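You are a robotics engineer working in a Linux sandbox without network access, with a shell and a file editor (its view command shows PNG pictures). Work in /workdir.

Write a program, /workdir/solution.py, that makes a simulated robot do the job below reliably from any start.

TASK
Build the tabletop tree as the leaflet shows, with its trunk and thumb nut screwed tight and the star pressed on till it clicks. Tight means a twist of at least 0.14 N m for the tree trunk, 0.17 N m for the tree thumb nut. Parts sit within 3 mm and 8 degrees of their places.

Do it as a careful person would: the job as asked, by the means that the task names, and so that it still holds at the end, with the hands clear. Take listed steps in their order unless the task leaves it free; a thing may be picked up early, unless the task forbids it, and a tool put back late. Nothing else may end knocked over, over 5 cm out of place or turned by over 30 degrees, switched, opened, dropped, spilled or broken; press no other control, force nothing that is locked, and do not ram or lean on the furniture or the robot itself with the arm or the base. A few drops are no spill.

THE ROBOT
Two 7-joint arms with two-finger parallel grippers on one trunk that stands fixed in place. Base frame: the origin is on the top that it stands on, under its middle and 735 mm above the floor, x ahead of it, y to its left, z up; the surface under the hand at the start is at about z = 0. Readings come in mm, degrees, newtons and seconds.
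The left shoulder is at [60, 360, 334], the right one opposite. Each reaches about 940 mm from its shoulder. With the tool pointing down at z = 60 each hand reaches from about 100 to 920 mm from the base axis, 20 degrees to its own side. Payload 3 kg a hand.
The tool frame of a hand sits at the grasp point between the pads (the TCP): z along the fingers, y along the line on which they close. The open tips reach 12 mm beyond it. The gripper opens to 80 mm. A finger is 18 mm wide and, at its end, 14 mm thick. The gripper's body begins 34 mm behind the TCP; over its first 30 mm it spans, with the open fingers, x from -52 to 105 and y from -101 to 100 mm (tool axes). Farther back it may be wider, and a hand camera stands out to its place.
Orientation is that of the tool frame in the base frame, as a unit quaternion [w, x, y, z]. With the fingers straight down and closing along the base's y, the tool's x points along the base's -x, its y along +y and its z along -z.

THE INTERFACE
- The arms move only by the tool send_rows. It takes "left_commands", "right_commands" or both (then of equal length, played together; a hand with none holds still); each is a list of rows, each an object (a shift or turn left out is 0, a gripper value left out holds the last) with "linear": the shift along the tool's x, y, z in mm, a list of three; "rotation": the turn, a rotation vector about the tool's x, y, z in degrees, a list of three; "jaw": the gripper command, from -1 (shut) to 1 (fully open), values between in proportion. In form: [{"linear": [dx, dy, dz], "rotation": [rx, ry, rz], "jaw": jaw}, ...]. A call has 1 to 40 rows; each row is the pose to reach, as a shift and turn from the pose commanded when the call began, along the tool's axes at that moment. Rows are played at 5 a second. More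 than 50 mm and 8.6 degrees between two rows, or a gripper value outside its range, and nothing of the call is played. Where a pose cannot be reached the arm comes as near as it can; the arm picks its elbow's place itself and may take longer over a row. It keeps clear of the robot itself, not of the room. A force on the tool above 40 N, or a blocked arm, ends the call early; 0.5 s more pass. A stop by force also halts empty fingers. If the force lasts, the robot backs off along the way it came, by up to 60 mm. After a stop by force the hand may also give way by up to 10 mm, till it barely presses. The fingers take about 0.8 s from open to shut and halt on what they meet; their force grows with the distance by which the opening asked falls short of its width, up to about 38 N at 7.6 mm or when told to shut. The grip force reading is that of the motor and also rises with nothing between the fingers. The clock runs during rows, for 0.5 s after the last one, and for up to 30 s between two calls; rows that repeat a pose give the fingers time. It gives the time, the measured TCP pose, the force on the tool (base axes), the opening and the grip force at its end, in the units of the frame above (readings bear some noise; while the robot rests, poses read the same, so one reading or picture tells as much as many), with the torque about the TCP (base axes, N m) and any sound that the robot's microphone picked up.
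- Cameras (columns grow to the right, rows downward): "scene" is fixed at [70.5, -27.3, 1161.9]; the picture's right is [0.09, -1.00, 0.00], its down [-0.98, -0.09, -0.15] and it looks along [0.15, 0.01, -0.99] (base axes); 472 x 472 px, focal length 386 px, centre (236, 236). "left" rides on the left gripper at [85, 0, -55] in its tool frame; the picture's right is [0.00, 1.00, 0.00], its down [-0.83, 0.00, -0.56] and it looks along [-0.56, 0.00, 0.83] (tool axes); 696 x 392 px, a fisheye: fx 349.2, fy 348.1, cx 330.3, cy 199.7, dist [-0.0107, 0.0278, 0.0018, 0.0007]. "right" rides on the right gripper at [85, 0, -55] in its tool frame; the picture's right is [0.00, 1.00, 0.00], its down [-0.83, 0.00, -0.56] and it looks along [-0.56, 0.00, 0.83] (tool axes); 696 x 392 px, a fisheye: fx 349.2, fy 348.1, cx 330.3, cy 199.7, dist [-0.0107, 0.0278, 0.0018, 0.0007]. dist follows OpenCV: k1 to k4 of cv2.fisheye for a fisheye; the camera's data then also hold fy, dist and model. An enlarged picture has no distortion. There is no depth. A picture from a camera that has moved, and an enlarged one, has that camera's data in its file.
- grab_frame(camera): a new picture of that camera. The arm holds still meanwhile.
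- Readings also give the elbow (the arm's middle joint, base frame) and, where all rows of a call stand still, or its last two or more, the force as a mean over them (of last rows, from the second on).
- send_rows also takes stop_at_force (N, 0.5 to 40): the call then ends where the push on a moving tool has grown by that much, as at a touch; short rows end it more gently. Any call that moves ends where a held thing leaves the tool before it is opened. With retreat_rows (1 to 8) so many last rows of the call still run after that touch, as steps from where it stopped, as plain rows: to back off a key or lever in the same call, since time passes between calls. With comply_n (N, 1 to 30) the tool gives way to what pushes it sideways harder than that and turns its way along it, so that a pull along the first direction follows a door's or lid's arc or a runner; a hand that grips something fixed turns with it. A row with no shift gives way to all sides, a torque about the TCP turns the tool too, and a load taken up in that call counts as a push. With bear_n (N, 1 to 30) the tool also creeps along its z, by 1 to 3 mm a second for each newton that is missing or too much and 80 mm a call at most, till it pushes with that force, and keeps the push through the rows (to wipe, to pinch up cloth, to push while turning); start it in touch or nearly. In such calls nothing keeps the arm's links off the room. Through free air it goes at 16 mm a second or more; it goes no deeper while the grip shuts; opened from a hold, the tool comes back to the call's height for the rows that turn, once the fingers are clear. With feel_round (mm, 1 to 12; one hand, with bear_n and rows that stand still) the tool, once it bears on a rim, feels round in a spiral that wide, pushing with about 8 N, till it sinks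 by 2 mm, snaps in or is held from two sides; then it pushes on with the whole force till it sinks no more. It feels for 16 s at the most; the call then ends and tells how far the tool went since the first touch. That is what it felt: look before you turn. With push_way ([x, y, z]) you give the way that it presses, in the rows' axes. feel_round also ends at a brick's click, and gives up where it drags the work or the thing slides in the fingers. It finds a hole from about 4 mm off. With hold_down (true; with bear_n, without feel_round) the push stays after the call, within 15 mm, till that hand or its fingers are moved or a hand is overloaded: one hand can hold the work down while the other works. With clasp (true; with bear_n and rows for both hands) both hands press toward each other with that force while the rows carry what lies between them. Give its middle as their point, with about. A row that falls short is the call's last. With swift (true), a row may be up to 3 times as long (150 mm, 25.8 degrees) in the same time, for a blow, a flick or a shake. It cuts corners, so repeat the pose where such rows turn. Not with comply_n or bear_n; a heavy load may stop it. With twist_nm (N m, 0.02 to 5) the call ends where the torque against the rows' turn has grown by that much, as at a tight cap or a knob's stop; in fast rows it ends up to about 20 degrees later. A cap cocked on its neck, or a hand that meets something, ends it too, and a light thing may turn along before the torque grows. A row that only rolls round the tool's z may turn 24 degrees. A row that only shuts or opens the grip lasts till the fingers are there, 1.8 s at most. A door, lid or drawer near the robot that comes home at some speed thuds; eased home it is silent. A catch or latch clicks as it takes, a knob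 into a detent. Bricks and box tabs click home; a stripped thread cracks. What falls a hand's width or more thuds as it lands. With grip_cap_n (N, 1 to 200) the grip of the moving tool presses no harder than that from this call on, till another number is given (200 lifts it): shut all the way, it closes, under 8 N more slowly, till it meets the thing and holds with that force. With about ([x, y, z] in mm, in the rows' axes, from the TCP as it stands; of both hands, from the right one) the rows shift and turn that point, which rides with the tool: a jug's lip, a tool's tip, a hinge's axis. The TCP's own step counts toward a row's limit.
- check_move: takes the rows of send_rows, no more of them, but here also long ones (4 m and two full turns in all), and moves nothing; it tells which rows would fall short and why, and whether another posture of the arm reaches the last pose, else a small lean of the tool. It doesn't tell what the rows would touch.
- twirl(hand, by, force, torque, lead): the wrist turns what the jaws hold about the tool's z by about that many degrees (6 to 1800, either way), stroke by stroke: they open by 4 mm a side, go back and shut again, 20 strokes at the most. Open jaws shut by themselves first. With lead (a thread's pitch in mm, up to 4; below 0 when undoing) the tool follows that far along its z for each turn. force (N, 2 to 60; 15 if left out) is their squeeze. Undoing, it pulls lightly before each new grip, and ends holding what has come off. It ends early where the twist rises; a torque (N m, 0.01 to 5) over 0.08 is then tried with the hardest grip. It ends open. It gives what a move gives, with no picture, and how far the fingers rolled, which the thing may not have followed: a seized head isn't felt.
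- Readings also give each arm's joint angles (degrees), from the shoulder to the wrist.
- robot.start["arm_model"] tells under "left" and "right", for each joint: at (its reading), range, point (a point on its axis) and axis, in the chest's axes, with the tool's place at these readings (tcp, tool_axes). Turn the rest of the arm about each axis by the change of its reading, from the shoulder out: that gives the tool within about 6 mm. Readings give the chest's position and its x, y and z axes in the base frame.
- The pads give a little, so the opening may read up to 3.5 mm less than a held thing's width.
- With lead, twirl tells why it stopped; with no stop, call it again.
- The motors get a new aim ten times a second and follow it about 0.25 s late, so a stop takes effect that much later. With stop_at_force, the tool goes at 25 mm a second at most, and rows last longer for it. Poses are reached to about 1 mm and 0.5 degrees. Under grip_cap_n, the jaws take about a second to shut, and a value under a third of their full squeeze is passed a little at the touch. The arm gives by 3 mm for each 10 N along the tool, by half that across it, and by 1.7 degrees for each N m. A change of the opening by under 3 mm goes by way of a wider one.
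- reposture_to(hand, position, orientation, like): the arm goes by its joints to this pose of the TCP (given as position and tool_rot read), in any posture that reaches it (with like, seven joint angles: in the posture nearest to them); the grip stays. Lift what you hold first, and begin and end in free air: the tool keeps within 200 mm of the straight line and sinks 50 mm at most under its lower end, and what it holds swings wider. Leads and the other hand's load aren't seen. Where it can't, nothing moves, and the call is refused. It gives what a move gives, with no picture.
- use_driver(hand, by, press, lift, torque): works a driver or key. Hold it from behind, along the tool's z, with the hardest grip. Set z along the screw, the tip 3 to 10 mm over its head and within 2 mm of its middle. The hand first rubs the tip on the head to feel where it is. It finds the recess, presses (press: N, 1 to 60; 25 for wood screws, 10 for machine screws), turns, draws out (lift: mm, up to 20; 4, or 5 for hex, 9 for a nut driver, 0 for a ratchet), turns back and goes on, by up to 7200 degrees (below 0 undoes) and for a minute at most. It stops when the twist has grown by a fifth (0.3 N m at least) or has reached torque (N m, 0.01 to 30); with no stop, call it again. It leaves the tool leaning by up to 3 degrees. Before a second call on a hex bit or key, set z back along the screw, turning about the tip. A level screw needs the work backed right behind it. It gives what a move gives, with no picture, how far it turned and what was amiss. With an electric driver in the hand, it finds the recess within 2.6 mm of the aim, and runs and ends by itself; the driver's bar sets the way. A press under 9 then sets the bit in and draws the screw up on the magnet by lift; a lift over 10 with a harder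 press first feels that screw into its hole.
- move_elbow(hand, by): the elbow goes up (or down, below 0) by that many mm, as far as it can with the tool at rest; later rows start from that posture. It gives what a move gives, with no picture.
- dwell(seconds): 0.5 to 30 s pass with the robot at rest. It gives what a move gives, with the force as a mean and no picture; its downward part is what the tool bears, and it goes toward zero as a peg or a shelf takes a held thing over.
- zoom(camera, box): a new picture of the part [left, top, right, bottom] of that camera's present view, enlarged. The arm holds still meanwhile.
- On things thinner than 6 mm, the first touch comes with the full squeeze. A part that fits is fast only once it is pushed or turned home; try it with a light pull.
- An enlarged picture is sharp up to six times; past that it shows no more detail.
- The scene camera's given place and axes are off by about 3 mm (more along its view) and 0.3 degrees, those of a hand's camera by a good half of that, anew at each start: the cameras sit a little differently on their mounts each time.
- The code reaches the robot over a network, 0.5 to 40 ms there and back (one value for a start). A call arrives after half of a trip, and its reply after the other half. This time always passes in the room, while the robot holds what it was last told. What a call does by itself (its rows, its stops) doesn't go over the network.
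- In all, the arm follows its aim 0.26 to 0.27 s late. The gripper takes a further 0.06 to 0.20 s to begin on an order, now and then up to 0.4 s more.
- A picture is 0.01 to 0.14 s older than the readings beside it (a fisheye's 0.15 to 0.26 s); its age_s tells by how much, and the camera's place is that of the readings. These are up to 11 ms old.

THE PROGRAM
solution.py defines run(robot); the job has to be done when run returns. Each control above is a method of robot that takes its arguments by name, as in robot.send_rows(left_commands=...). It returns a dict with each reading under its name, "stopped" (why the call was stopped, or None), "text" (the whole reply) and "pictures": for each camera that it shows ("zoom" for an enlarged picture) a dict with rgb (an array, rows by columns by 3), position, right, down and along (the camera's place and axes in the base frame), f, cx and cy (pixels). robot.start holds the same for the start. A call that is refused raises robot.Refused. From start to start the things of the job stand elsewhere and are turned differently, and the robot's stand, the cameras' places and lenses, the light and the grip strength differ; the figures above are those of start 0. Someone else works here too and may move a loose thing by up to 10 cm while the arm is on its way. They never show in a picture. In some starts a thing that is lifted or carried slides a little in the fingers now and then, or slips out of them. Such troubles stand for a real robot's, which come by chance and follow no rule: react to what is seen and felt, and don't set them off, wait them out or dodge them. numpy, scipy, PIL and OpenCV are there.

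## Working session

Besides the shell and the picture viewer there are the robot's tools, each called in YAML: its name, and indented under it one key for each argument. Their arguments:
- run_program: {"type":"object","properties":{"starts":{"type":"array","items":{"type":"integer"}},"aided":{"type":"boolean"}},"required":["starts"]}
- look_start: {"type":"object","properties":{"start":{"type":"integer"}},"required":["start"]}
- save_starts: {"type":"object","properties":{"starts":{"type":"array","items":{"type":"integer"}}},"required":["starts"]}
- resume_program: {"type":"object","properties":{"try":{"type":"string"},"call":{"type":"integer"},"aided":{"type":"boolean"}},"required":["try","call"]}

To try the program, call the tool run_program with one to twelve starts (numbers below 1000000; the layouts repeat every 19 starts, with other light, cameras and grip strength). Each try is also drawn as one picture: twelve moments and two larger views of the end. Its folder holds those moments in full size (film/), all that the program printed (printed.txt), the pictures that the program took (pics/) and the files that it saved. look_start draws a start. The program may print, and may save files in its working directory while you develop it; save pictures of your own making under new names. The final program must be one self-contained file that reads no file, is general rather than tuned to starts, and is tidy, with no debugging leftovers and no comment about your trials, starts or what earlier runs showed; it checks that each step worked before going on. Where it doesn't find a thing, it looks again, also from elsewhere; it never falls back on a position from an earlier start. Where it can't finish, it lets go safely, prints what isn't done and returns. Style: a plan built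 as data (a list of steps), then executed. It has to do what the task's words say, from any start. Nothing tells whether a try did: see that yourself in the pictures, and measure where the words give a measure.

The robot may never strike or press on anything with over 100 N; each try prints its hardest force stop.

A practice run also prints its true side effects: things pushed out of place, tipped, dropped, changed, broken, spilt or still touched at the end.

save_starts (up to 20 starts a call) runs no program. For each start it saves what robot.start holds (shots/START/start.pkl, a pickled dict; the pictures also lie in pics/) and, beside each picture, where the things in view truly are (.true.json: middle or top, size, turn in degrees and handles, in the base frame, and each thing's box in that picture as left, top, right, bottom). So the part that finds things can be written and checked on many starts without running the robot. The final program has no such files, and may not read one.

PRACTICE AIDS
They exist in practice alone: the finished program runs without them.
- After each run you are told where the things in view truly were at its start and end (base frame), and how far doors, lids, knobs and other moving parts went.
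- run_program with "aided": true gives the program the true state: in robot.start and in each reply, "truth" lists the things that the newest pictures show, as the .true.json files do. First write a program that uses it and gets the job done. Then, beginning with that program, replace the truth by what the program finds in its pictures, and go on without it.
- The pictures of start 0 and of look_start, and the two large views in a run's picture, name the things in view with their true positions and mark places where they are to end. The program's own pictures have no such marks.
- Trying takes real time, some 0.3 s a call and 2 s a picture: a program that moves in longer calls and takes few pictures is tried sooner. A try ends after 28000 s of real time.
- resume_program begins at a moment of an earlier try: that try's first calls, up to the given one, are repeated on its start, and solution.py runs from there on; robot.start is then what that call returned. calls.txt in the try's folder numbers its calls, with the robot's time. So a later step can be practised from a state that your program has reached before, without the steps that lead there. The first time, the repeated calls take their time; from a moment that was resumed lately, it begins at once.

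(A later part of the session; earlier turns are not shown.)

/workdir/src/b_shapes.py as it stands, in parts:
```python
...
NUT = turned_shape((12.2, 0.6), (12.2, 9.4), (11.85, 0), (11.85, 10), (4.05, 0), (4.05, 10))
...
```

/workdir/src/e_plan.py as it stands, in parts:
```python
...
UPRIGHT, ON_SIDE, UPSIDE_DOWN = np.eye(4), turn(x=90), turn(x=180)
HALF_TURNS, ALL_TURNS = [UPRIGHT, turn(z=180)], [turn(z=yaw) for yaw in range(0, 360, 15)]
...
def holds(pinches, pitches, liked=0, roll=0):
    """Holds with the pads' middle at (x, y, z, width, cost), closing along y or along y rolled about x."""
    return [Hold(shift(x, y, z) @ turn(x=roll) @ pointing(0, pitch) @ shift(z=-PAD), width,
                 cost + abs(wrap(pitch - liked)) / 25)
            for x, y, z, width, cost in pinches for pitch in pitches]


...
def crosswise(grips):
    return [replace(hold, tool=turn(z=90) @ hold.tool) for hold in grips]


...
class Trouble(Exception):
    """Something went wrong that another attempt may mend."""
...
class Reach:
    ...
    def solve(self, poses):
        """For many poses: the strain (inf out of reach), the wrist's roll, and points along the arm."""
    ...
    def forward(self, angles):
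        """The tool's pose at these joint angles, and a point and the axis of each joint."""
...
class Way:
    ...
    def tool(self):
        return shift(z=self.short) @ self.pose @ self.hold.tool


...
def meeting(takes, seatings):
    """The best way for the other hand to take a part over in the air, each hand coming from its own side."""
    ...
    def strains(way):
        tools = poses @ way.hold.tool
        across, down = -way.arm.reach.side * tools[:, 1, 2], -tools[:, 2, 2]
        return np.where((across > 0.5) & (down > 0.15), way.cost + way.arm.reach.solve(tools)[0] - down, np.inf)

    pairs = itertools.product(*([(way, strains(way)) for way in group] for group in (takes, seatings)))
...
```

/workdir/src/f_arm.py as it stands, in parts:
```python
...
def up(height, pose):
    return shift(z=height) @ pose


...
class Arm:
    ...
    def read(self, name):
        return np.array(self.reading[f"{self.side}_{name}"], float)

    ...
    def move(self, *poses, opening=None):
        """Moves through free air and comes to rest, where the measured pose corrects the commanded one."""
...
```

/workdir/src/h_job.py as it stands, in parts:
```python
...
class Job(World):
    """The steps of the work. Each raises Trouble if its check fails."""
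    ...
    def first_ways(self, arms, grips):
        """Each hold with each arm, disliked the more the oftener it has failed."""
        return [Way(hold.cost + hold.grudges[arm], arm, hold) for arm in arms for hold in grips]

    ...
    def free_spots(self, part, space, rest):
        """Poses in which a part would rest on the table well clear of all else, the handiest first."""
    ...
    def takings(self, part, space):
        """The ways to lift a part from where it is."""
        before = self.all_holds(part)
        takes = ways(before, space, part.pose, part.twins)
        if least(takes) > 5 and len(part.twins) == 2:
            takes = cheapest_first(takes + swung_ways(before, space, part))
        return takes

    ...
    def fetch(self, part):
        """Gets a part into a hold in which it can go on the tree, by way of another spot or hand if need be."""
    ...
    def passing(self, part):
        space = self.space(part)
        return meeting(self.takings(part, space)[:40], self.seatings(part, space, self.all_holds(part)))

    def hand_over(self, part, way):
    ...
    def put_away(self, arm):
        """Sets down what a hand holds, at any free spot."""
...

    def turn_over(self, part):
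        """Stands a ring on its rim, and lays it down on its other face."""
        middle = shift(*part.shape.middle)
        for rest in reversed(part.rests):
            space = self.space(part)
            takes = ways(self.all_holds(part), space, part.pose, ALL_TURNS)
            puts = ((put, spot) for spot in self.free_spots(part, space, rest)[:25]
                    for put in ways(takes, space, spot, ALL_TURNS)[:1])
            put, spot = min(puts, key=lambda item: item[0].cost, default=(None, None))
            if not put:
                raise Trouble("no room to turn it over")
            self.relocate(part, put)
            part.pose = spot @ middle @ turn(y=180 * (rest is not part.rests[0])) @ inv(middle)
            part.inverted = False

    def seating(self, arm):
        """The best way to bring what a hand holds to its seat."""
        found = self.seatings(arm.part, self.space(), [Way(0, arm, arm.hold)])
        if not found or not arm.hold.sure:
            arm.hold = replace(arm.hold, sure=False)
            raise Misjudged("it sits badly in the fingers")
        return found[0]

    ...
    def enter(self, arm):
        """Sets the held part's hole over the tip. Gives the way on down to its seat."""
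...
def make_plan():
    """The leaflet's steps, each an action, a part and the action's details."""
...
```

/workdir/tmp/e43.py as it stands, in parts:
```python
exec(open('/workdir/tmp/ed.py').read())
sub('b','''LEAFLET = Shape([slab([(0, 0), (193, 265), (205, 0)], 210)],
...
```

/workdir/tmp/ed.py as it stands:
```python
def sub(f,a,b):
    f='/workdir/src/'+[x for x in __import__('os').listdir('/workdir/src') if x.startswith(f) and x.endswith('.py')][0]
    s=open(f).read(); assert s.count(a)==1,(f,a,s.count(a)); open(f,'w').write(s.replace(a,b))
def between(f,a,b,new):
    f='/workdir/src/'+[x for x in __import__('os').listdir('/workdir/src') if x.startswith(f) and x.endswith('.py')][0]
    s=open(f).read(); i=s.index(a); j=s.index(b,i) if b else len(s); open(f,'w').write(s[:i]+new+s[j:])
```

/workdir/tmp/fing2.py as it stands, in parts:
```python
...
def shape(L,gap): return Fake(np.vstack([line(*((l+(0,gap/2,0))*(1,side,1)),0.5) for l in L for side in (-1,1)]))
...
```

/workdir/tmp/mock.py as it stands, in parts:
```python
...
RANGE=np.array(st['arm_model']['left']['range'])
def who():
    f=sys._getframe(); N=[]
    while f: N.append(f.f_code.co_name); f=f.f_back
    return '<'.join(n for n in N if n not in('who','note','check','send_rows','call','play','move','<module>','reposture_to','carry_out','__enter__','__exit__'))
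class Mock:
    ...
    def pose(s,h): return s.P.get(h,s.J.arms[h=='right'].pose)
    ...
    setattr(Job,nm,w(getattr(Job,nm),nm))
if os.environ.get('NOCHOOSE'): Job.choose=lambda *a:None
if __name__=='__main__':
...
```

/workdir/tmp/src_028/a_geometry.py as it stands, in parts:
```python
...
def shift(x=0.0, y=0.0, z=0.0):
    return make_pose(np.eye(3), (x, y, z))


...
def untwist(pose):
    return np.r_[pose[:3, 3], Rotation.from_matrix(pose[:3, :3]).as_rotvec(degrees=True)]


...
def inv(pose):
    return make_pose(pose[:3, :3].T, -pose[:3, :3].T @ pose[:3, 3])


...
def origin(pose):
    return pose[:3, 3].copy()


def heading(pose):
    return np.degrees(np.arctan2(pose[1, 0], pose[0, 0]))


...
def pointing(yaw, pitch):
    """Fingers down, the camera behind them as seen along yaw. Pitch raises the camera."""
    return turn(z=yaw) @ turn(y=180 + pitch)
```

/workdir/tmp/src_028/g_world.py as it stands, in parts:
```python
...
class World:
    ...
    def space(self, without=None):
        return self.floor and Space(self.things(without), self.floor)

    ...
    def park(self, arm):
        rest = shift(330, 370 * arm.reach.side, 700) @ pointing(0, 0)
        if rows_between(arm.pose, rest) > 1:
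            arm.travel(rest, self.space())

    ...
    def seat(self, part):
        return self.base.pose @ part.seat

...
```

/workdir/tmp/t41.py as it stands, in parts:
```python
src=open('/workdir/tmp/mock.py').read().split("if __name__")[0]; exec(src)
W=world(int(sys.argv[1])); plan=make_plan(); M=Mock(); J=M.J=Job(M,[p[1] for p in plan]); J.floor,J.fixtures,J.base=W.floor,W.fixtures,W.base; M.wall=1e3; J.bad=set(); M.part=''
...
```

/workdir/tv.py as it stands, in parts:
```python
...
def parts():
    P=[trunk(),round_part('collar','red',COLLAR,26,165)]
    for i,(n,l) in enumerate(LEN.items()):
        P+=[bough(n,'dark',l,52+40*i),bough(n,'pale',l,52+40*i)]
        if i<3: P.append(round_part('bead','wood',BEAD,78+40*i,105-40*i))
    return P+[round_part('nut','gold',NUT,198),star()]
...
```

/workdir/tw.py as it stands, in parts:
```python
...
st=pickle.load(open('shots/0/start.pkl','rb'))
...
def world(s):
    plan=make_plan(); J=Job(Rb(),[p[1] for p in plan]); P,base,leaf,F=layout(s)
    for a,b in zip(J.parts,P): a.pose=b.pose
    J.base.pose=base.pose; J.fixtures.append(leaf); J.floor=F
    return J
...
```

```bash
cd /workdir; cat > tmp/e44.py <<'EOF'
exec(open('/workdir/tmp/ed.py').read())
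between('h','    def turn_over(self, part):','    def seating(self, arm):','''    def turn_over(self, part):
        """Has the other hand take a ring from below, and lay it down on its other face."""
        middle, above = shift(*part.shape.middle), part.holds[0]
        below = replace(above, tool=middle @ UPSIDE_DOWN @ inv(middle) @ above.tool)
        way = meeting(self.takings(part, self.space(part))[:40], self.first_ways(self.arms, crosswise([below])))
        if not way:
            raise Trouble("no way to turn it over")
        arm = self.hand_over(part, way)
        arm.hold, part.inverted = replace(above), False
        self.put_away(arm)

''')
EOF
cat tmp/ed.py; python3 tmp/e44.py; grep -n "def turn_over" -A16 src/h_job.py; cat tw.py | head -30
```

```text
def sub(f,a,b):
    f='/workdir/src/'+[x for x in __import__('os').listdir('/workdir/src') if x.startswith(f) and x.endswith('.py')][0]
    s=open(f).read(); assert s.count(a)==1,(f,a,s.count(a)); open(f,'w').write(s.replace(a,b))
def between(f,a,b,new):
    f='/workdir/src/'+[x for x in __import__('os').listdir('/workdir/src') if x.startswith(f) and x.endswith('.py')][0]
    s=open(f).read(); i=s.index(a); j=s.index(b,i) if b else len(s); open(f,'w').write(s[:i]+new+s[j:])
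266:    def turn_over(self, part):
267-        """Has the other hand take a ring from below, and lay it down on its other face."""
268-        middle, above = shift(*part.shape.middle), part.holds[0]
269-        below = replace(above, tool=middle @ UPSIDE_DOWN @ inv(middle) @ above.tool)
270-        way = meeting(self.takings(part, self.space(part))[:40], self.first_ways(self.arms, crosswise([below])))
271-        if not way:
272-            raise Trouble("no way to turn it over")
273-        arm = self.hand_over(part, way)
274-        arm.hold, part.inverted = replace(above), False
275-        self.put_away(arm)
276-
277-    def seating(self, arm):
278-        """The best way to bring what a hand holds to its seat."""
279-        found = self.seatings(arm.part, self.space(), [Way(0, arm, arm.hold)])
280-        if not found or not arm.hold.sure:
281-            arm.hold = replace(arm.hold, sure=False)
282-            raise Misjudged("it sits badly in the fingers")
exec(open('/workdir/tv.py').read().replace('[a-e]','[a-z]'))
st=pickle.load(open('shots/0/start.pkl','rb'))
class Rb: start=st
def world(s):
    plan=make_plan(); J=Job(Rb(),[p[1] for p in plan]); P,base,leaf,F=layout(s)
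    for a,b in zip(J.parts,P): a.pose=b.pose
    J.base.pose=base.pose; J.fixtures.append(leaf); J.floor=F
    return J
def recs(d):
    f=open(d+'/rec.pkl','rb'); st=pickle.load(f); R=[]
    try:
        while 1: R.append(pickle.load(f))
    except EOFError: return st,R
class Run:
    def __init__(s,d,state=None):
        s.d=d; s.st,s.R=recs(d); s.C=camsof(s.st)
        S=s.S=pickle.load(open(sorted(glob.glob(d+'/state*.pkl'),key=os.path.getmtime)[-1] if state is None else f'{d}/state{state}.pkl','rb'))
        for h,(f,w) in zip(('left','right'),S['fix']): s.C[h].fix,s.C[h].wood=f,w
        s.pic=dict(zip([i for i,r in enumerate(s.R,1) if r[0]=='zoom'],sorted(glob.glob(d+'/pics/*_zoom.png'),key=lambda f:int(os.path.basename(f).split('_')[0]))))
    def view(s,i):
        h=s.R[i-1][1]['camera']; r=next(x[2] for x in s.R[i-1::-1] if h+'_position' in x[2]); T=rd(r,h); v=View(loadpic(s.pic[i]),s.C[h],T,[Thing(fingers(round(r[h+'_finger_gap'])),T)]); v.truth={t['name']:t for t in s.R[i-1][2].get('truth') or []}; return v
    def recal(s):
        for h in s.C:
            ids=[i for i in s.pic if s.R[i-1][1]['camera']==h and s.R[i-1][1]['box'][1]==262][:2]
            a=Arm.__new__(Arm); a.camera=s.C[h]; it=iter(ids); a.zoom=lambda box:s.view(next(it)); a.calibrate()
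        return s
def jobof(d,state):
    import devlog
    class R0: start=pickle.load(open(f'runs/{d}/rec.pkl','rb'))
    plan=make_plan(); J=Job(R0(),[p[1] for p in plan]); devlog.restore(globals(),J,pickle.load(open(f'runs/{d}/state{state}.pkl','rb'))); return J
```

```bash
cd /workdir; cat src/g_world.py; cat tmp/s27.py; cat build.py
```

```text
# ---------------------------------------------------------------- what is known of the table

# Where the left camera is, and its heading, in each survey. The right one mirrors it.
SURVEYS = [[(490, 230, 0), (250, 230, 0)], [(430, 40, -25), (330, 330, -60), (560, 200, -100)],
           [(380, 120, 70), (420, -60, -110), (300, 200, 40)]]
HALVES = [(70, 0, 335, 280), (325, 0, 590, 280)]


class World:
    """The arms, and the poses of all things as last seen. A pose that is not known is None."""

    def __init__(self, robot, parts):
        self.arms, self.parts = [Arm(robot, "left"), Arm(robot, "right")], parts
        self.base = Thing(BASE, None, "base", "wood", resting(BASE, UPRIGHT))
        self.fixtures = [Thing(MAST, UPRIGHT), *(Thing(COLUMN, shift(*arm.reach.shoulder[:2])) for arm in self.arms)]
        self.floor, self.surveys = None, itertools.cycle(SURVEYS)

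    def things(self, without=None):
        everything = [*self.fixtures, self.base, *self.parts]
        return [thing for thing in everything if thing.pose is not None and thing is not without]

    @property
    def due(self):
        return next((part for part in self.parts if not part.placed), None)

    def space(self, without=None):
        return self.floor and Space(self.things(without), self.floor)

    def other(self, arm):
        return self.arms[arm is self.arms[0]]

    def park(self, arm):
        rest = shift(330, 370 * arm.reach.side, 700) @ pointing(0, 0)
        if rows_between(arm.pose, rest) > 1:
            arm.travel(rest, self.space())

    def clear_for(self, arm):
        self.park(self.other(arm))

    def survey(self, spots):
        """Pictures of the whole table. The first ones also serve to calibrate the cameras."""
        views = []
        for arm in self.arms:
            self.clear_for(arm)
            own, ready = [], self.floor is not None
            for x, y, yaw in spots:
                tool = pointing(yaw * arm.reach.side, 24)
                arm.travel(shift(x, y * arm.reach.side, 520) @ shift(*-apply(tool, origin(arm.camera.mount))) @ tool,
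                           self.space(), None if arm.part else 80)
                ready = ready or arm.calibrate()
                own += [arm.zoom(box) for box in HALVES]
            if self.floor is None:
                arm.camera.wood = wood_tint(own[arm.side == "right"::2])
            views += own
        return views

    def look_for(self, *wanted):
        """Surveys the table, from further places if need be, till the wanted things are found."""
        held, due = [arm.part for arm in self.arms], self.due
        for spots in itertools.islice(self.surveys, len(SURVEYS)):
            views = self.survey(spots)
            if self.floor is None:
                self.floor = Floor(views)
                self.fixtures.append(Thing(LEAFLET, find_leaflet(views, self.floor)))
            loose, moved = [part for part in self.parts if not part.placed and part not in held], 0
            if self.on_rod(self.parts[0]):
                moved = self.find_tree(views)
            else:
                loose.append(self.base)
            for thing in loose:
                self.confirm(thing, views)
            for thorough in (False, True):
                find([thing for thing in loose if thing.pose is None], views, self.floor, self.things(), thorough)
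                if due in loose and due.offered and due.pose is None and self.base.pose is not None:
                    self.find_on_rod(due, views)
            missing = [thing for thing in wanted if thing.pose is None and thing not in held]
            if moved > 15 or not (missing or self.on_rod(due)):
                self.check_top(views, moved > 15)
            if not missing:
                return
        if self.base in missing or due in missing:
            raise Trouble(f"the {missing[0].name} is not to be seen")

    def confirm(self, thing, views):
        """Finds a thing's pose anew where it was, and forgets it if the views show that it is not there."""
        if thing is not self.base and self.on_rod(thing):
            thing.pose = None
        if thing.pose is not None:
            others = self.things(thing)
            plain = [view for view in views if view.share(thing.shape, thing.pose, others) > 0.75]
            plain = sorted(plain, key=lambda view: -view.scale(thing.middle))[:2]
            if plain:
                score, pose = max((settle(thing, thing.pose, [view], self.floor, others) for view in plain), key=first)
                thing.pose = pose if score > FOUND else None

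    def on_rod(self, thing):
        known = thing.pose is not None and self.base.pose is not None
        return known and norm((thing.middle - self.base.middle)[:2]) < 14

    def move_tree(self, change):
        for thing in [thing for thing in self.parts if self.on_rod(thing)] + [self.base]:
            thing.pose = change @ thing.pose

    def tree_views(self, views):
        trunk = self.parts[0]
        return sorted(views, key=lambda view: -view.share(TRUNK, trunk.pose) * view.scale(trunk.middle))[:3]

    def find_tree(self, views):
        """Follows the tree if it has been moved, and tells how far that was."""
        shifts = grid(120, 120, 0)
        scores = sum(sweep(thing.shape, thing.pose, view, shifts)
                     for view in self.tree_views(views) for thing in (self.parts[0], self.base))
        best = shifts[scores.argmax()]
        if norm(best) > 4:
            self.move_tree(shift(*best))
        return norm(best)

    def check_top(self, views, moved):
        """Follows a turn of the top bough: that of the whole tree if this was moved, else one to be set right."""
        for top in [part for part in self.parts if part.placed and part.lopsided][-1:]:
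            turns = [self.about_rod(yaw) for yaw in range(-44, 45, 2)]
            best = search(top.shape, turns @ top.pose, self.tree_views(views), grid(3, 3, 0), self.things(top))[0][1]
            yaw = heading(best @ inv(top.pose))
            if abs(yaw) > 5 and moved:
                self.move_tree(self.about_rod(yaw))
            elif abs(yaw) > 5:
                top.pose, top.placed = self.about_rod(yaw) @ top.pose, False

    def about_rod(self, yaw):
        return self.base.pose @ turn(z=yaw) @ inv(self.base.pose)

    def seat(self, part):
        return self.base.pose @ part.seat

    def find_on_rod(self, part, views, span=200):
        """Looks for a part on the rod, at its seat or up to span above it, and tells whether it is there."""
        seat, others = self.seat(part), self.things(part)
        views = sorted(views, key=lambda view: -view.share(part.shape, seat, others))[:2]
        yaws = range(-90, 90, 3) if len(part.twins) == 2 else [0]
        turned = [up(20 * (abs(yaw) > 15 and part.mouth > 0), seat @ turn(z=yaw)) for yaw in yaws]
        play = 12 if part.shape is COLLAR else 1.5
        shifts = grid(play, play, span / 2) + (0, 0, span / 2 - 2)
        shifts = shifts[shifts[:, 2] < BASE_TOP + TRUNK_TOP - part.seat[2, 3]]
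        rough = search(part.shape, turned, views, shifts, others)[0][1]
        fits = [fit(part.shape, start, views, (2, 2, 3, 2, 2, 3), 2.5, others) for start in (seat, rough)]
        score, pose = max(((likeness(part, pose, views, others), pose) for pose in fits), key=lambda item: item[0])
        if score > FOUND:
            part.pose = pose
        return score > FOUND

    def stereo(self, arm, thing, tool, margin, without=None):
        """Two pictures of a thing, from places to either side of a pose of the tool."""
        space, others = self.space(), self.things(without or thing)
        across = unit(tool[:3, 1] * (1, 1, 0))
        along, views = np.cross(across, (0, 0, 1)), []
        for side in sorted((-1, 1), key=lambda side: side * across @ (origin(tool) - origin(arm.pose))):
            offsets = [side * a * across + b * along for a in (20, 40, 60, 85) for b in (0, -35, 35, -70, 70)]
            tools = np.array([shift(*offset) @ tool for offset in offsets])
            tools[:, 2, 3] += space.headroom(arm, tools)
            shares = [Eye(arm.camera, pose, arm.riders(pose)).share(thing.shape, thing.pose, others) for pose in tools]
            detours = norm(tools[:, :3, 3] - origin(tool) - side * 45 * across)
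            costs = space.rate(arm.reach, tools, arm.read("finger_gap"), rises=[0])[0]
            best = np.argmax(np.array(shares) - detours / 500 - np.minimum(costs / 20, 5))
            arm.travel(tools[best], space)
            views.append(arm.look(thing, margin))
        return views

    def sight(self, arm, part, tool):
        """Finds a loose part anew from close by, in another rest if it does not lie as it seemed."""
        def best(poses, shifts):
            return settle(part, search(part.shape, poses, views, shifts, others)[0][1], views, self.floor, others)

        views, others = self.stereo(arm, part, tool, 12), self.things(part)
        centre, ground = shift(*part.middle), shift(*part.middle[:2], self.floor.at(part.middle) % CLUTTER_TOP)
        found = [best([centre @ turn(z=yaw) @ inv(centre) @ part.pose for yaw in (0, -3, 3, -6, 6)], grid(10, 10, 6))]
        if found[0][0] < 0.62:
            turns = [ground @ turn(z=heading(part.pose) + yaw) for yaw in range(0, 360, 4)]
            found += [best(turns @ rest, grid(14, 14, 0)) for rest in part.rests]
        score, pose = max(found, key=first)
        part.pose = pose if score > FOUND else None
        if part.pose is None:
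            raise Trouble(f"the {part.name} is not where it was")

    def sight_tip(self, arm, tool):
        """Finds the tip that the held part goes on, and with it the tree."""
        trunk = self.parts[0]
        self.move_tree(shift(z=self.floor.at(self.base.middle) % CLUTTER_TOP - self.base.pose[2, 3]))
        tip = Thing(ROD_TIP if self.on_rod(trunk) else STUD, self.seat(trunk))
        views = self.stereo(arm, tip, tool, 14, trunk)
        others = self.things(trunk)
        tiles = [shift(*tile) @ tip.pose for tile in grid(12, 12, 0, step=6)]
        rough = search(tip.shape, tiles, views, grid(3, 3, 0, step=0.75), others)
        starts = [tip.pose] + [pose for _, pose in rough[:6]]
        fits = [fit(tip.shape, start, views, (2, 2, 1, 0.01, 0.01, 0.01), 1.5, others) for start in starts]
        top = [part for part in self.parts if part.placed][-1:]
        found = []
        for change in (shift(*origin(pose) - origin(tip.pose)) for pose in fits):
            own = min(agreement(tip.shape, change @ tip.pose, [view], others) for view in views)
            below = sum(agreement(part.shape, change @ part.pose, views, self.things(part)) for part in top)
            found.append((own + below - (0.04 + 0.08 * len(top)) * (norm(origin(change)) > 2.5), own, change))
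        _, own, change = max(found, key=first)
        if own < 0.38:
            raise Trouble("the tree is not where it was")
        self.move_tree(change)

    def watch(self, arm):
        """Pictures of a held part from the parked hand, set right by the rod's tip: one, or none if it cannot tell."""
        watcher, tip = self.other(arm), Thing(ROD_TIP, self.seat(self.parts[0]))
        grip, held = arm.riders(arm.pose)
        eye = Eye(watcher.camera, watcher.pose, [grip, Thing(HAND, arm.pose)])
        if eye.share(tip.shape, tip.pose, [held]) > 0.85:
            view = watcher.look(tip, 14)
            view.screens = [*eye.screens, held]
            rough = search(tip.shape, [tip.pose], [view], grid(5, 5, 0, step=0.7) @ eye.pose[:3, :3].T)[0][1]
            seen = fit(tip.shape, rough, [view], (1, 1, 1, 0.01, 0.01, 0.01), 1.5)
            if agreement(tip.shape, seen, [view]) > 0.4:
                watcher.skew = shift(*origin(tip.pose) - origin(seen))
        if eye.share(held.shape, held.pose) < 0.4:
            return []
        view = watcher.look(held, 25)
        view.tool, view.screens = watcher.skew @ view.tool, eye.screens
        return [view]

    def sight_held(self, arm):
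        """Finds how the part sits in the fingers now. A bough shows only its end to the hand that holds it."""
        held, tool = arm.riders(arm.pose)[1], arm.pose
        views = [arm.look(held, 8)] + (self.watch(arm) if arm.part.lopsided else [])
        views[0].screens = views[0].screens[:1]
        pads, widest = tool @ shift(z=PAD), 50 if arm.part.lopsided else 24
        tipped = [tool @ pivoted(pitch) @ inv(tool) @ held.pose for pitch in range(-widest, widest + 1, 2)]
        slid = search(held.shape, tipped, views, grid(11, 0, 11, step=1) @ pads[:3, :3].T)[0][1]
        fits = [fit(held.shape, start, views, (2, 0.3, 1, 0.3, 1.5, 0.3), 2, frame=pads) for start in (held.pose, slid)]
        endwise = arm.part.lopsided and len(views) == 1
        kept, moved = (agreement(held.shape, pose, views) for pose in fits)
        moved -= 0.2 if endwise else 0.05
        if max(kept, moved) > 0.4:
            sure = not endwise or (arm.hold.sure and kept > moved)
            arm.hold = Hold(inv(fits[int(moved > kept)]) @ tool, arm.hold.width, sure=sure)
        elif arm.part.lopsided:
            arm.hold = replace(arm.hold, sure=False)


plan=make_plan(); job=Job(P,[s[1] for s in plan])
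job.look_for(job.base,*job.parts)
for i in (2,4,12):
    p=job.parts[i]; a=p.middle; y=heading(p.pose)
    best=min(job.drags(p),key=first,default=None)
    log('DRAG %s from %s move %s'%(p.name,a,best and best[2]))
    try: job.drag(p)
    except Trouble as t: log('T %s'%t)
    job.look_for(job.base,p)
    log('MOVED %s by %s yaw %.0f'%(p.name,p.pose is not None and p.middle-a,heading(p.pose)-y if p.pose is not None else 0))
job.withdraw()
"""python3 build.py [final | key=value ...]  (script=FILE, state=FILE, stop=N)"""
import sys,glob
src=''.join(open(f).read() for f in sorted(glob.glob('/workdir/src/[a-z]_*.py')))
if sys.argv[1:]!=['final']:
    cfg=dict(a.split('=',1) for a in sys.argv[1:])
    if 'script' in cfg: cfg['script']=open(cfg['script']).read()
    if 'stop' in cfg: cfg['stop']=int(cfg['stop'])
    src+="\n\n_run = run\ndef run(robot):\n    import sys; sys.path.insert(0,'/workdir'); import devlog\n    devlog.main(globals(),robot,%r)\n"%cfg
compile(src,'solution.py','exec'); open('/workdir/solution.py','w').write(src); print(len(src.split('\n')),'lines')
```

```bash
cd /workdir; python3 build.py final; python3 - <<'EOF'
s=open('tmp/mock.py').read()
s=s.replace("if os.environ.get('NOCHOOSE')","""_ct=Job.catch_thread
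def ct(s,arm):
    if arm.part.shape is NUT and (hasattr(s,'once') or not os.environ.get('FLIP')):
        way=s.enter(arm); arm.move(up(6,way.tool)); return way
    if arm.part.shape is NUT: s.once=1
    return _ct(s,arm)
Job.catch_thread=ct
if os.environ.get('NOCHOOSE')""")
open('tmp/mock.py','w').write(s)
EOF
(FLIP=1 timeout 400 python3 tmp/mock.py 0 > tmp/mk0.txt 2>&1 & timeout 400 python3 tmp/mock.py 4 > tmp/mk4.txt 2>&1; wait); cat tmp/mk0.txt tmp/mk4.txt
```

```text
2168 lines
layout 0
thumb nut: its thread does not catch
    hand_over thumb nut [405.  35.  14.] [400.   0. 420.]
  sim 1506 calls 588 swings 149 cpu 89
   {'limit': -19, 'q6': 0, '-sink': -2, '-bow': -135, '-air': -2, '-hit': 0, 'wall': 11, 'arms': 191, '-miss': 0}
     limit (-19, 'swing<travel<park<hand_over<g<turn_over<screw_nut thumb nut j7')
     q6 (0, 'hand_over<g<turn_over<screw_nut thumb nut')
     wall (11, 'swing<travel<park<hand_over<g<turn_over<screw_nut thumb nut')
layout 4
   move_elbow 158.45670472719664 move_elbow<raise_elbow<travel<set_down<relocate<g<fetch<bring<spun_down<screw_nut
  sim 1368 calls 532 swings 120 cpu 80
   {'limit': -43, 'q6': 1, '-sink': -13, '-bow': -85, '-air': -2, '-hit': 0, 'wall': 148, 'arms': 213, '-miss': -10}
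     limit (-43, 'swing<travel<set_down<relocate<g<fetch<bring<spun_down<screw_nut thumb nut j4')
     q6 (1, 'feel<take<fetch<bring<thread shortest dark bough')
     -miss (-10, 'glide<travel<stereo<<lambda><take<relocate<g<fetch<bring<spun_down<screw_nut thumb nut')
```

```bash
cd /workdir; cat > tmp/t45.py <<'EOF'
src=open('/workdir/tmp/mock.py').read().split("if __name__")[0]; exec(src)
W=world(int(sys.argv[1])); plan=make_plan(); M=Mock(); J=M.J=Job(M,[p[1] for p in plan]); J.floor,J.fixtures,J.base=W.floor,W.fixtures,W.base; M.wall=1e3; J.bad=set(); M.part=''
for a,b in zip(J.parts,W.parts): a.pose=b.pose
print('base',origin(J.base.pose),'leaf',origin(J.fixtures[-1].pose),heading(J.fixtures[-1].pose),'nut',J.parts[13].middle,'star',J.parts[14].middle)
for p in J.parts[:13]: p.pose=J.seat(p); p.placed=True
for a in J.arms: J.park(a)
rl=J.relocate
def r2(part,put):
    if put: print('take',put.before.arm.side,put.before.cost,origin(put.before.tool).round(),put.before.tool[:3,2].round(2),put.before.tool[:3,0].round(2),'\n put',put.cost,origin(put.tool).round(),'tool z',put.tool[:3,2].round(2),put.tool[:3,0].round(2))
    rl(part,put)
J.relocate=r2
ck=M.check
def check(h,q):
    m=np.minimum(q-RANGE[:,0],RANGE[:,1]-q)
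    if m.min()<5: print(h,q.round(),origin(J.arms[h=='right'].reach.forward(q)[0]).round(),who())
    return ck(h,q)
M.check=check
t0=time.time(); J.fetch(J.parts[13]); print(time.time()-t0,M.worst); print(RANGE)
EOF
python3 tmp/t45.py 4 2>&1 | cut -c1-220 | head -60
```

```text
base [370. -60.   9.] leaf [538. -60.   9.] 0.0 nut [ 215. -326.   14.] star [ 220.  -240.    44.8]
take left 4.402527571650643 [ 219. -327.   26.] [-0.56  0.19 -0.81] [-0.76  0.26  0.59] 
 put 4.417397505490749 [368. 172.  26.] tool z [ 0.29  0.51 -0.81] [0.4  0.7  0.59]
left [ 69.  95.  11.  -2.  18. 111.  54.] [ 219. -327.   95.] glide<travel<take<relocate<g<r2<fetch
left [ 69.  95.  11.  -2.  18. 111.  54.] [ 219. -327.   95.] glide<travel<take<relocate<g<r2<fetch
left [ 69.  96.  10.  -1.  18. 108.  53.] [ 219. -327.   71.] glide<travel<take<relocate<g<r2<fetch
left [ 69.  96.  10.  -1.  18. 108.  53.] [ 219. -327.   71.] glide<travel<take<relocate<g<r2<fetch
left [ 69.  96.  10.  -1.  18. 108.  53.] [ 219. -327.   67.] feel<take<relocate<g<r2<fetch
left [ 69.  96.  10.  -1.  18. 108.  52.] [ 219. -327.   63.] feel<take<relocate<g<r2<fetch
left [ 69.  96.  10.  -0.  17. 107.  52.] [ 219. -327.   59.] feel<take<relocate<g<r2<fetch
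left [ 69.  97.  10.  -0.  17. 107.  52.] [ 219. -327.   55.] feel<take<relocate<g<r2<fetch
left [ 68.  97.  10.   0.  17. 106.  52.] [ 219. -327.   51.] feel<take<relocate<g<r2<fetch
left [ 68.  97.  10.   0.  17. 106.  52.] [ 219. -327.   47.] feel<take<relocate<g<r2<fetch
left [ 68.  97.  10.   1.  17. 106.  52.] [ 219. -327.   44.] feel<take<relocate<g<r2<fetch
left [ 68.  97.  10.   1.  17. 105.  51.] [ 219. -327.   42.] feel<take<relocate<g<r2<fetch
left [ 68.  97.  10.   1.  17. 105.  51.] [ 219. -327.   40.] feel<take<relocate<g<r2<fetch
left [ 68.  97.  10.   1.  17. 105.  51.] [ 219. -327.   38.] feel<take<relocate<g<r2<fetch
left [ 68.  97.  10.   2.  17. 105.  51.] [ 219. -327.   36.] feel<take<relocate<g<r2<fetch
left [ 68.  97.  10.   2.  17. 104.  51.] [ 219. -327.   34.] feel<take<relocate<g<r2<fetch
left [ 68.  97.  10.   2.  17. 104.  51.] [ 219. -327.   32.] feel<take<relocate<g<r2<fetch
left [ 68.  97.  10.   2.  17. 104.  51.] [ 219. -327.   30.] feel<take<relocate<g<r2<fetch
left [ 68.  97.  10.   3.  17. 104.  51.] [ 219. -327.   28.] feel<take<relocate<g<r2<fetch
left [ 68.  97.  10.   3.  17. 103.  51.] [ 219. -327.   26.] feel<take<relocate<g<r2<fetch
left [ 68.  97.  10.   3.  17. 103.  51.] [ 219. -327.   26.] jaws<grip<take<relocate<g<r2<fetch
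left [ 68.  97.  10.   2.  17. 104.  51.] [ 219. -327.   32.] lift<take<relocate<g<r2<fetch
left [ 68.  97.  10.   1.  17. 105.  51.] [ 219. -327.   39.] lift<take<relocate<g<r2<fetch
left [ 68.  97.  10.   1.  17. 106.  52.] [ 219. -327.   46.] lift<take<relocate<g<r2<fetch
   move_elbow 158.46100014124346 move_elbow<raise_elbow<travel<set_down<relocate<g<r2<fetch
left [ 69.  95.  11.  -2.  18. 110.  53.] [ 219. -327.   87.] glide<travel<set_down<relocate<g<r2<fetch
left [ 68.  92.  11.  -3.  18. 113.  55.] [ 219. -327.  129.] glide<travel<set_down<relocate<g<r2<fetch
left [ 68.  92.  11.  -3.  18. 113.  55.] [ 219. -327.  129.] glide<travel<set_down<relocate<g<r2<fetch
left [ 68. 100.  11. -18.  18. 121.  55.] [ 234. -289.  129.] glide<travel<set_down<relocate<g<r2<fetch
left [ 66. 106.  11. -29.  18. 127.  54.] [ 249. -250.  129.] glide<travel<set_down<relocate<g<r2<fetch
left [ 64. 111.  11. -37.  18. 132.  53.] [ 265. -212.  129.] glide<travel<set_down<relocate<g<r2<fetch
left [ 64. 111.  11. -37.  18. 132.  53.] [ 265. -212.  129.] glide<travel<set_down<relocate<g<r2<fetch
left [ 64. 111.  11. -37.  18. 132.  53.] [ 265. -212.  129.] swing<travel<set_down<relocate<g<r2<fetch
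left [ 63. 108.  12. -33.  17. 130.  50.] [ 280. -222.  133.] swing<travel<set_down<relocate<g<r2<fetch
left [ 62. 105.  12. -29.  16. 128.  48.] [ 294. -232.  138.] swing<travel<set_down<relocate<g<r2<fetch
left [ 62. 102.  12. -24.  15. 126.  46.] [ 309. -240.  143.] swing<travel<set_down<relocate<g<r2<fetch
left [ 61.  99.  12. -20.  13. 125.  43.] [ 322. -247.  148.] swing<travel<set_down<relocate<g<r2<fetch
left [ 60.  96.  13. -15.  12. 123.  41.] [ 336. -253.  153.] swing<travel<set_down<relocate<g<r2<fetch
left [ 59.  93.  13. -11.  11. 121.  38.] [ 348. -258.  159.] swing<travel<set_down<relocate<g<r2<fetch
left [ 58.  90.  13.  -7.  10. 120.  36.] [ 361. -262.  165.] swing<travel<set_down<relocate<g<r2<fetch
left [ 57.  87.  13.  -2.   9. 118.  34.] [ 372. -265.  171.] swing<travel<set_down<relocate<g<r2<fetch
left [ 56.  85.  14.   2.   7. 116.  31.] [ 383. -267.  177.] swing<travel<set_down<relocate<g<r2<fetch
left [ 55.  82.  14.   6.   6. 114.  29.] [ 394. -268.  184.] swing<travel<set_down<relocate<g<r2<fetch
left [ 54.  79.  14.  11.   5. 113.  26.] [ 403. -268.  190.] swing<travel<set_down<relocate<g<r2<fetch
left [ 54.  79.  14.  11.   5. 113.  26.] [ 403. -268.  190.] swing<travel<set_down<relocate<g<r2<fetch
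4.285864353179932 {'limit': (-43, 'swing<travel<set_down<relocate<g<r2<fetch  j4'), 'q6': (30, 'jaws<grip<take<fetch '), 'wall': (517, 'swing<travel<stereo<<lambda><take<relocate<g<r2<fetch '), '-sink': (0, 'swing<travel
[[-164.  164.]
 [ -99.   99.]
 [-164.  164.]
 [   6.  174.]
 [-164.  164.]
 [ -33.  179.]
 [-209.  119.]]
```

```bash
cd /workdir; cat >> tmp/t45.py <<'EOF'
EOF
sed -i 's/^    if m.min()<5: print/    if "stereo" in who() and h=="left": print/' tmp/t45.py; sed -i 's/^t0=time.time(); J.fetch/tk=J.takings(J.parts[13],J.space(J.parts[13])); print([(w.arm.side,round(w.cost,1)) for w in tk])\nt0=time.time(); J.fetch/' tmp/t45.py; python3 tmp/t45.py 4 2>&1 | cut -c1-130 | awk 'NR<5 || (NR>25 && NR<75)'; python3 - <<'EOF'
exec(open('/workdir/tw.py').read())
J=world(4); r=J.arms[0].reach; print(r.upper,r.fore,np.degrees(r.kink),r.back,r.aside)
EOF
```

```text
base [370. -60.   9.] leaf [538. -60.   9.] 0.0 nut [ 215. -326.   14.] star [ 220.  -240.    44.8]
[('left', np.float64(4.4)), ('left', np.float64(4.4)), ('right', np.float64(4.5)), ('left', np.float64(5.5))]
take left 4.402527571650643 [ 219. -327.   26.] [-0.56  0.19 -0.81] [-0.76  0.26  0.59] 
 put 4.417397505490749 [368. 172.  26.] tool z [ 0.29  0.51 -0.81] [0.4  0.7  0.59]
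left [57. 30.  0. 90. 22. 86. 31.] [ 323. -184.  235.] swing<travel<stereo<<lambda><take<relocate<g<r2<fetch
left [60. 33.  0. 90. 23. 84. 33.] [ 294. -200.  204.] swing<travel<stereo<<lambda><take<relocate<g<r2<fetch
left [63. 36.  0. 90. 24. 82. 35.] [ 263. -213.  172.] swing<travel<stereo<<lambda><take<relocate<g<r2<fetch
left [63. 38.  0. 90. 24. 80. 34.] [ 263. -213.  149.] glide<travel<stereo<<lambda><take<relocate<g<r2<fetch
left [63. 40.  0. 90. 25. 78. 33.] [ 263. -213.  125.] glide<travel<stereo<<lambda><take<relocate<g<r2<fetch
left [63. 40.  0. 90. 25. 78. 33.] [ 263. -213.  125.] glide<travel<stereo<<lambda><take<relocate<g<r2<fetch
left [64. 44.  1. 84. 25. 80. 36.] [ 251. -242.  125.] glide<travel<stereo<<lambda><take<relocate<g<r2<fetch
left [66. 48.  2. 76. 25. 82. 39.] [ 238. -271.  125.] glide<travel<stereo<<lambda><take<relocate<g<r2<fetch
left [66. 48.  2. 76. 25. 82. 39.] [ 238. -271.  125.] glide<travel<stereo<<lambda><take<relocate<g<r2<fetch
left [66. 50.  2. 76. 25. 81. 38.] [ 238. -271.  106.] glide<travel<stereo<<lambda><take<relocate<g<r2<fetch
left [66. 50.  2. 76. 25. 81. 38.] [ 238. -271.  106.] glide<travel<stereo<<lambda><take<relocate<g<r2<fetch
left [67. 56.  2. 66. 25. 84. 41.] [ 227. -302.  106.] glide<travel<stereo<<lambda><take<relocate<g<r2<fetch
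left [68. 64.  3. 52. 24. 89. 45.] [ 216. -334.  106.] glide<travel<stereo<<lambda><take<relocate<g<r2<fetch
left [69. 72.  5. 37. 23. 94. 50.] [ 203. -356.  106.] glide<travel<stereo<<lambda><take<relocate<g<r2<fetch
left [ 69.  80.   7.  22.  21. 100.  52.] [ 205. -358.  106.] glide<travel<stereo<<lambda><take<relocate<g<r2<fetch
left [68. 73.  9. 37. 19. 92. 50.] [ 203. -356.   95.] glide<travel<stereo<<lambda><take<relocate<g<r2<fetch
left [68. 81. 11. 22. 17. 99. 53.] [ 205. -357.   95.] glide<travel<stereo<<lambda><take<relocate<g<r2<fetch
   move_elbow 158.46100014124346 move_elbow<raise_elbow<travel<set_down<relocate<g<r2<fetch
4.200786352157593 {'limit': (-43, 'swing<travel<set_down<relocate<g<r2<fetch  j4'), 'q6': (30, 'jaws<grip<take<fetch '), 'wall': (
[[-164.  164.]
 [ -99.   99.]
 [-164.  164.]
 [   6.  174.]
 [-164.  164.]
 [ -33.  179.]
 [-209.  119.]]
326.6563178632858 392.80719188935427 12.111578653127651 207.0 88.01960008997989
```

```bash
cd /workdir; cat > tmp/e45.py <<'EOF'
exec(open('/workdir/tmp/ed.py').read())
sub('g','''            tools = np.array([shift(*offset) @ tool for offset in offsets])
''','''            tools = np.array([shift(*offset) @ tool for offset in offsets] + [tool])
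''')
sub('g','''            best = np.argmax(np.array(shares) - detours''','''            costs[-1] += 40  # right over the pose only if nothing on that side is in reach
            best = np.argmax(np.array(shares) - detours''')
EOF
python3 tmp/e45.py; python3 tmp/t45.py 4 2>&1 | cut -c1-330 | tail -12 | head -5
cat > tmp/t46.py <<'EOF'
src=open('/workdir/tmp/mock.py').read().split("if __name__")[0]; exec(src)
W=world(int(sys.argv[1])); plan=make_plan(); M=Mock(); J=M.J=Job(M,[p[1] for p in plan]); J.floor,J.fixtures,J.base=W.floor,W.fixtures,W.base; M.wall=J.base.pose[1,3]+695; J.bad=set(); M.part=''
for a,b in zip(J.parts,W.parts): a.pose=b.pose
for p in J.parts[:13]: p.pose=J.seat(p); p.placed=True
for a in J.arms: J.park(a)
ck=M.check
def check(h,q):
    m=np.minimum(q-RANGE[:,0],RANGE[:,1]-q)
    if m.min()<5: print(h,q.round(),origin(J.arms[h=='right'].reach.forward(q)[0]).round(),who())
    return ck(h,q)
M.check=check
t0=time.time(); J.turn_over(J.parts[13]); print(time.time()-t0,M.worst); print(st['arm_model']['right']['range'])
EOF
python3 tmp/t46.py 0 | cut -c1-200
```

```text
left [68. 62.  3. 56. 25. 88. 44.] [ 219. -327.  106.] glide<travel<stereo<<lambda><take<relocate<g<r2<fetch
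left [68. 62.  3. 56. 25. 88. 44.] [ 219. -327.  106.] glide<travel<stereo<<lambda><take<relocate<g<r2<fetch
left [68. 63.  3. 55. 25. 87. 44.] [ 219. -327.   95.] glide<travel<stereo<<lambda><take<relocate<g<r2<fetch
left [68. 63.  3. 55. 25. 87. 44.] [ 219. -327.   95.] glide<travel<stereo<<lambda><take<relocate<g<r2<fetch
4.212016344070435 {'limit': (18, 'swing<travel<set_down<relocate<g<r2<fetch  j4'), 'q6': (30, 'jaws<grip<take<fetch '), 'wall': (517, 'swing<travel<stereo<<lambda><take<relocate<g<r2<fetch '), '-sink': (0, 'swing<travel<park '), '-bow': (-60, 'swing<travel<stereo<<lambda><take<fetch '), '-air': (0, 'swing<travel<park '), '-hit':
    hand_over thumb nut [188.  79.  14.] [400.   0. 420.]
left [  19.  -30.   30.  148. -137.   18.  118.] [379.  -7. 387.] swing<travel<hand_over<g<turn_over
left [  18.  -31.   30.  148. -141.   17.  123.] [381.  -3. 395.] swing<travel<hand_over<g<turn_over
left [  18.  -32.   30.  148. -145.   16.  127.] [383.   1. 404.] swing<travel<hand_over<g<turn_over
left [  17.  -33.   30.  147. -149.   15.  132.] [385.   6. 412.] swing<travel<hand_over<g<turn_over
left [  16.  -34.   30.  147. -153.   15.  137.] [387.  11. 420.] swing<travel<hand_over<g<turn_over
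left [  16.  -34.   30.  147. -153.   15.  137.] [387.  11. 420.] jaws<let_go<hand_over<g<turn_over
left [  18.  -42.   29.  151. -152.   11.  138.] [358.  29. 426.] hand_over<g<turn_over
left [  20.  -50.   28.  154. -151.    6.  138.] [329.  47. 432.] hand_over<g<turn_over
left [  21.  -58.   28.  157. -149.    0.  138.] [300.  65. 439.] hand_over<g<turn_over
left [  22.  -67.   28.  159. -148.   -6.  138.] [270.  83. 445.] hand_over<g<turn_over
left [  22.  -67.   28.  159. -148.   -6.  138.] [270.  83. 445.] hand_over<g<turn_over
left [  22.  -67.   28.  159. -148.   -6.  138.] [270.  83. 445.] swing<travel<park<hand_over<g<turn_over
left [  21.  -66.   27.  157. -144.   -2.  134.] [279.  71. 475.] swing<travel<park<hand_over<g<turn_over
left [  20.  -65.   26.  155. -139.    1.  130.] [288.  62. 505.] swing<travel<park<hand_over<g<turn_over
left [  19.  -64.   25.  153. -135.    5.  126.] [298.  57. 537.] swing<travel<park<hand_over<g<turn_over
left [  19.  -63.   24.  151. -130.    9.  121.] [308.  57. 568.] swing<travel<park<hand_over<g<turn_over
left [  18.  -62.   24.  149. -126.   13.  117.] [318.  60. 599.] swing<travel<park<hand_over<g<turn_over
3.8477518558502197 {'limit': (-19, 'swing<travel<park<hand_over<g<turn_over  j7'), 'q6': (0, 'hand_over<g<turn_over '), 'wall': (11, 'swing<travel<park<hand_over<g<turn_over '), '-sink': (-2, 'swing<t
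[[-164.0, 164.0], [-99.0, 99.0], [-164.0, 164.0], [6.0, 174.0], [-164.0, 164.0], [-33.0, 179.0], [-209.0, 119.0]]
```

```bash
cd /workdir; cat > tmp/e46.py <<'EOF'
exec(open('/workdir/tmp/ed.py').read())
sub('h','''        below = replace(above, tool=middle @ UPSIDE_DOWN @ inv(middle) @ above.tool)
        way = meeting(self.takings(part, self.space(part))[:40], self.first_ways(self.arms, crosswise([below])))
''','''        below = [replace(above, tool=half @ middle @ UPSIDE_DOWN @ inv(middle) @ above.tool) for half in HALF_TURNS]
        way = meeting(self.takings(part, self.space(part))[:40], self.first_ways(self.arms, crosswise(below)))
''')
sub('e','''        return np.where((across > 0.5) & (down > 0.15), way.cost + way.arm.reach.solve(tools)[0] - down, np.inf)
''','''        strain = np.maximum(*(way.arm.reach.solve(tools @ shift(z=-back))[0] for back in (0, 140)))
        return np.where((across > 0.5) & (down > 0.15), way.cost + strain - down, np.inf)
''')
EOF
python3 tmp/e46.py; for n in 0 7; do python3 tmp/t46.py $n | cut -c1-500 | tail -5; done; grep -n "hand_over\|passing\|meeting" tmp/t*.py | cut -c1-160 | head -20
```

```text
    hand_over thumb nut [188.  79.  14.] [400.   0. 420.]
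4.195168733596802 {'limit': (12, 'swing<travel<hand_over<g<turn_over  j4'), 'q6': (19, 'jaws<let_go<set_down<put_away<turn_over '), 'wall': (48, 'swing<travel<park<hand_over<g<turn_over '), '-sink': (0, 'swing<travel<park '), '-bow': (-52, 'swing<travel<stereo<<lambda><take<hand_over<g<turn_over '), '-air': (0, 'swing<travel<park '), '-hit': (0, 'swing<travel<park '), 'arms': (475, 'swing<travel<set_down<put_away<turn_over '), '-miss': (0, 'set_down<put_away<turn_over ')}
[[-164.0, 164.0], [-99.0, 99.0], [-164.0, 164.0], [6.0, 174.0], [-164.0, 164.0], [-33.0, 179.0], [-209.0, 119.0]]
tmp/t11.py:7:    m=meeting(T[:40],Se); print(m and (m.cost,m.arm.side,m.before.short,m.before.cost))
tmp/t34.py:11:    return 'H' if meeting(tk[:40],J.seatings(p,S,J.all_holds(p))) else 'nomeet'
tmp/t9.py:13:m=meeting(T[:40],Se); print(m and (m.cost,m.arm.side,m.before.short,m.before.cost))
Traceback (most recent call last):
  File "/workdir/tmp/t46.py", line 12, in <module>
    t0=time.time(); J.turn_over(J.parts[13]); print(time.time()-t0,M.worst); print(st['arm_model']['right']['range'])
                    ~~~~~~~~~~~^^^^^^^^^^^^^
  File "<string>", line 1842, in turn_over
Trouble: no way to turn it over
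```

```bash
cd /workdir; cat > tmp/t47.py <<'EOF'
exec(open('/workdir/tw.py').read())
for n in (7,2,11):
    J=world(n)
    for p in J.parts[:13]: p.pose=J.seat(p); p.placed=True
    part=J.parts[13]; tk=J.takings(part,J.space(part)); middle, above = shift(*part.shape.middle), part.holds[0]
    below = [replace(above, tool=half @ middle @ UPSIDE_DOWN @ inv(middle) @ above.tool) for half in HALF_TURNS]
    m=meeting(tk[:40],J.first_ways(J.arms,crosswise(below)))
    print(n,part.middle.round(),origin(J.base.pose),[(w.arm.side[0],round(untwist(w.hold.tool@inv(pointing(0,0)))[4])) for w in tk], m and m.cost)
J=world(0)
for i,r in ((1,2),(2,1),(2,2),(3,2),(12,1),(12,2),(0,1),(14,1)):
    K=world(0)
    for p in K.parts[:i]: p.pose=K.seat(p); p.placed=True
    p=K.parts[i]; p.pose=K.free_spots(p,K.space(p),p.rests[r])[0]; m=K.passing(p); print(p.name,r,m and round(m.cost,1))
EOF
python3 tmp/t47.py
```

```text
7 [ 235. -338.   14.] [ 420. -110.    9.] [('l', -15)] None
2 [285. 195.  14.] [420.  40.   9.] [('r', 0), ('r', 12), ('r', -15), ('l', 24), ('r', 24), ('r', -30), ('l', -30), ('l', 36), ('r', 36), ('l', -15), ('l', 48), ('l', 12), ('r', 48)] 2.246093971406482
11 [ 383. -383.   14.] [420. -60.   9.] [('r', 12), ('r', -15), ('r', 24), ('l', 24), ('l', -30), ('l', -15), ('r', -30), ('r', 36), ('l', 12), ('l', 36), ('r', 0), ('r', 48)] 2.228265427206944
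collar 2 13.9
longest dark bough 1 5.7
longest dark bough 2 8.3
longest pale bough 2 8.0
shortest pale bough 1 7.5
shortest pale bough 2 9.0
trunk 1 None
star 1 None
```

```bash
cd /workdir; cat > tmp/e47.py <<'EOF'
exec(open('/workdir/tmp/ed.py').read())
sub('e','''        strain = np.maximum(*(way.arm.reach.solve(tools @ shift(z=-back))[0] for back in (0, 140)))
''','''        strain = way.arm.reach.solve(tools)[0] + way.arm.reach.solve(tools @ shift(z=-140))[0].clip(0, 4)
''')
EOF
python3 tmp/e47.py; python3 tmp/t47.py | tail -8; python3 tmp/t46.py 0 | cut -c1-300 | tail -3;  cat tmp/t34.py
```

```text
collar 2 14.1
longest dark bough 1 5.9
longest dark bough 2 9.0
longest pale bough 2 8.7
shortest pale bough 1 7.8
shortest pale bough 2 9.2
trunk 1 None
star 1 None
    hand_over thumb nut [188.  79.  14.] [400.   0. 420.]
2.3460254669189453 {'limit': (12, 'swing<travel<park<hand_over<g<turn_over  j4'), 'q6': (19, 'jaws<let_go<set_down<put_away<turn_over '), 'wall': (51, 'swing<travel<park<hand_over<g<turn_over '), '-sink': (0, 'swing<travel<park '), '-bow': (-52, 'swing<travel<stereo<<lambda><take<hand_over<g<turn_ov
[[-164.0, 164.0], [-99.0, 99.0], [-164.0, 164.0], [6.0, 174.0], [-164.0, 164.0], [-33.0, 179.0], [-209.0, 119.0]]
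"""coverage of dropped poses"""
import sys; sys.path.insert(0,'/workdir')
exec(open('/workdir/tw.py').read())
rng=np.random.default_rng(int(sys.argv[1]))
def plan_ok(J,p):
    t,put=J.improve(p)
    if t: return 'T'
    if put: return 'P'
    S=J.space(p); tk=J.takings(p,S)
    if not tk: return 'none'
    return 'H' if meeting(tk[:40],J.seatings(p,S,J.all_holds(p))) else 'nomeet'
def sample(J,k):
    for q in J.parts[:k]: q.placed=True; q.pose=J.seat(q)
    p=J.parts[k]; bx,by,_=origin(J.base.pose)
    while 1:
        xy=np.array([rng.uniform(bx-230,bx+165),by+rng.uniform(-330,330)]); r=rng.choice(len(p.rests),p=None if len(p.rests)<3 else [.25,.7,.05])
        p.pose=shift(*xy,J.floor.at(np.r_[xy,0])%80)@turn(z=rng.uniform(0,360))@p.rests[r]
        if not p.overlaps(J.things(p),0.2) and norm(xy-(bx,by))>80: return p,r,xy-(bx,by)
if __name__=='__main__':
  t0=time.time(); W={n:world(n) for n in (0,2,5,12,16)}; first={n:[p.pose for p in W[n].parts] for n in W}; C=collections.Counter()
  while time.time()-t0<float(sys.argv[2]):
    n=rng.choice(list(W)); J=W[n]
    for p,f in zip(J.parts,first[n]): p.pose,p.placed=f,False
    k=int(rng.integers(0,15)); p,r,d=sample(J,k); res=plan_ok(J,p); C[res]+=1
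    if res in('none','nomeet'): print(n,p.name,'rest',r,d.round(),'yaw %.0f'%heading(p.pose@inv(p.rests[r])),res,flush=True)
  print(C)
```

```bash
cd /workdir; python3 build.py final; python3 tmp/unused.py; awk 'length>120{print FILENAME": "FNR}' solution.py; (timeout 400 python3 tmp/mock.py 5 > tmp/mk0.txt 2>&1 & timeout 400 python3 tmp/mock.py 4 > tmp/mk4.txt 2>&1; wait); cat tmp/mk0.txt tmp/mk4.txt; cp solution.py tmp/final_029.py; rm -rf tmp/src_029; cp -r src tmp/src_029
```

```text
2170 lines
unused def run
unused local locate view
undefined set()
layout 5
  sim 1346 calls 517 swings 122 cpu 61
   {'limit': 3, 'q6': 14, '-sink': -6, '-bow': -120, '-air': -7, '-hit': 0, 'wall': 154, 'arms': 213, '-miss': 0}
     limit (3, 'feel<take<fetch<bring<thread shortest dark bough j7')
layout 4
  sim 1361 calls 530 swings 118 cpu 60
   {'limit': 5, 'q6': 1, '-sink': -13, '-bow': -85, '-air': -2, '-hit': 0, 'wall': 148, 'arms': 182, '-miss': 0}
     limit (5, 'glide<travel<stereo<<lambda><bring<thread short pale bough j4')
     q6 (1, 'feel<take<fetch<bring<thread shortest dark bough')
```

```bash
cd /workdir; cmp solution.py tmp/final_029.py && echo same; grep -c devlog solution.py; ls runs | tail -3
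```

```text
same
0
028_start305
028_start306
028_start307
```

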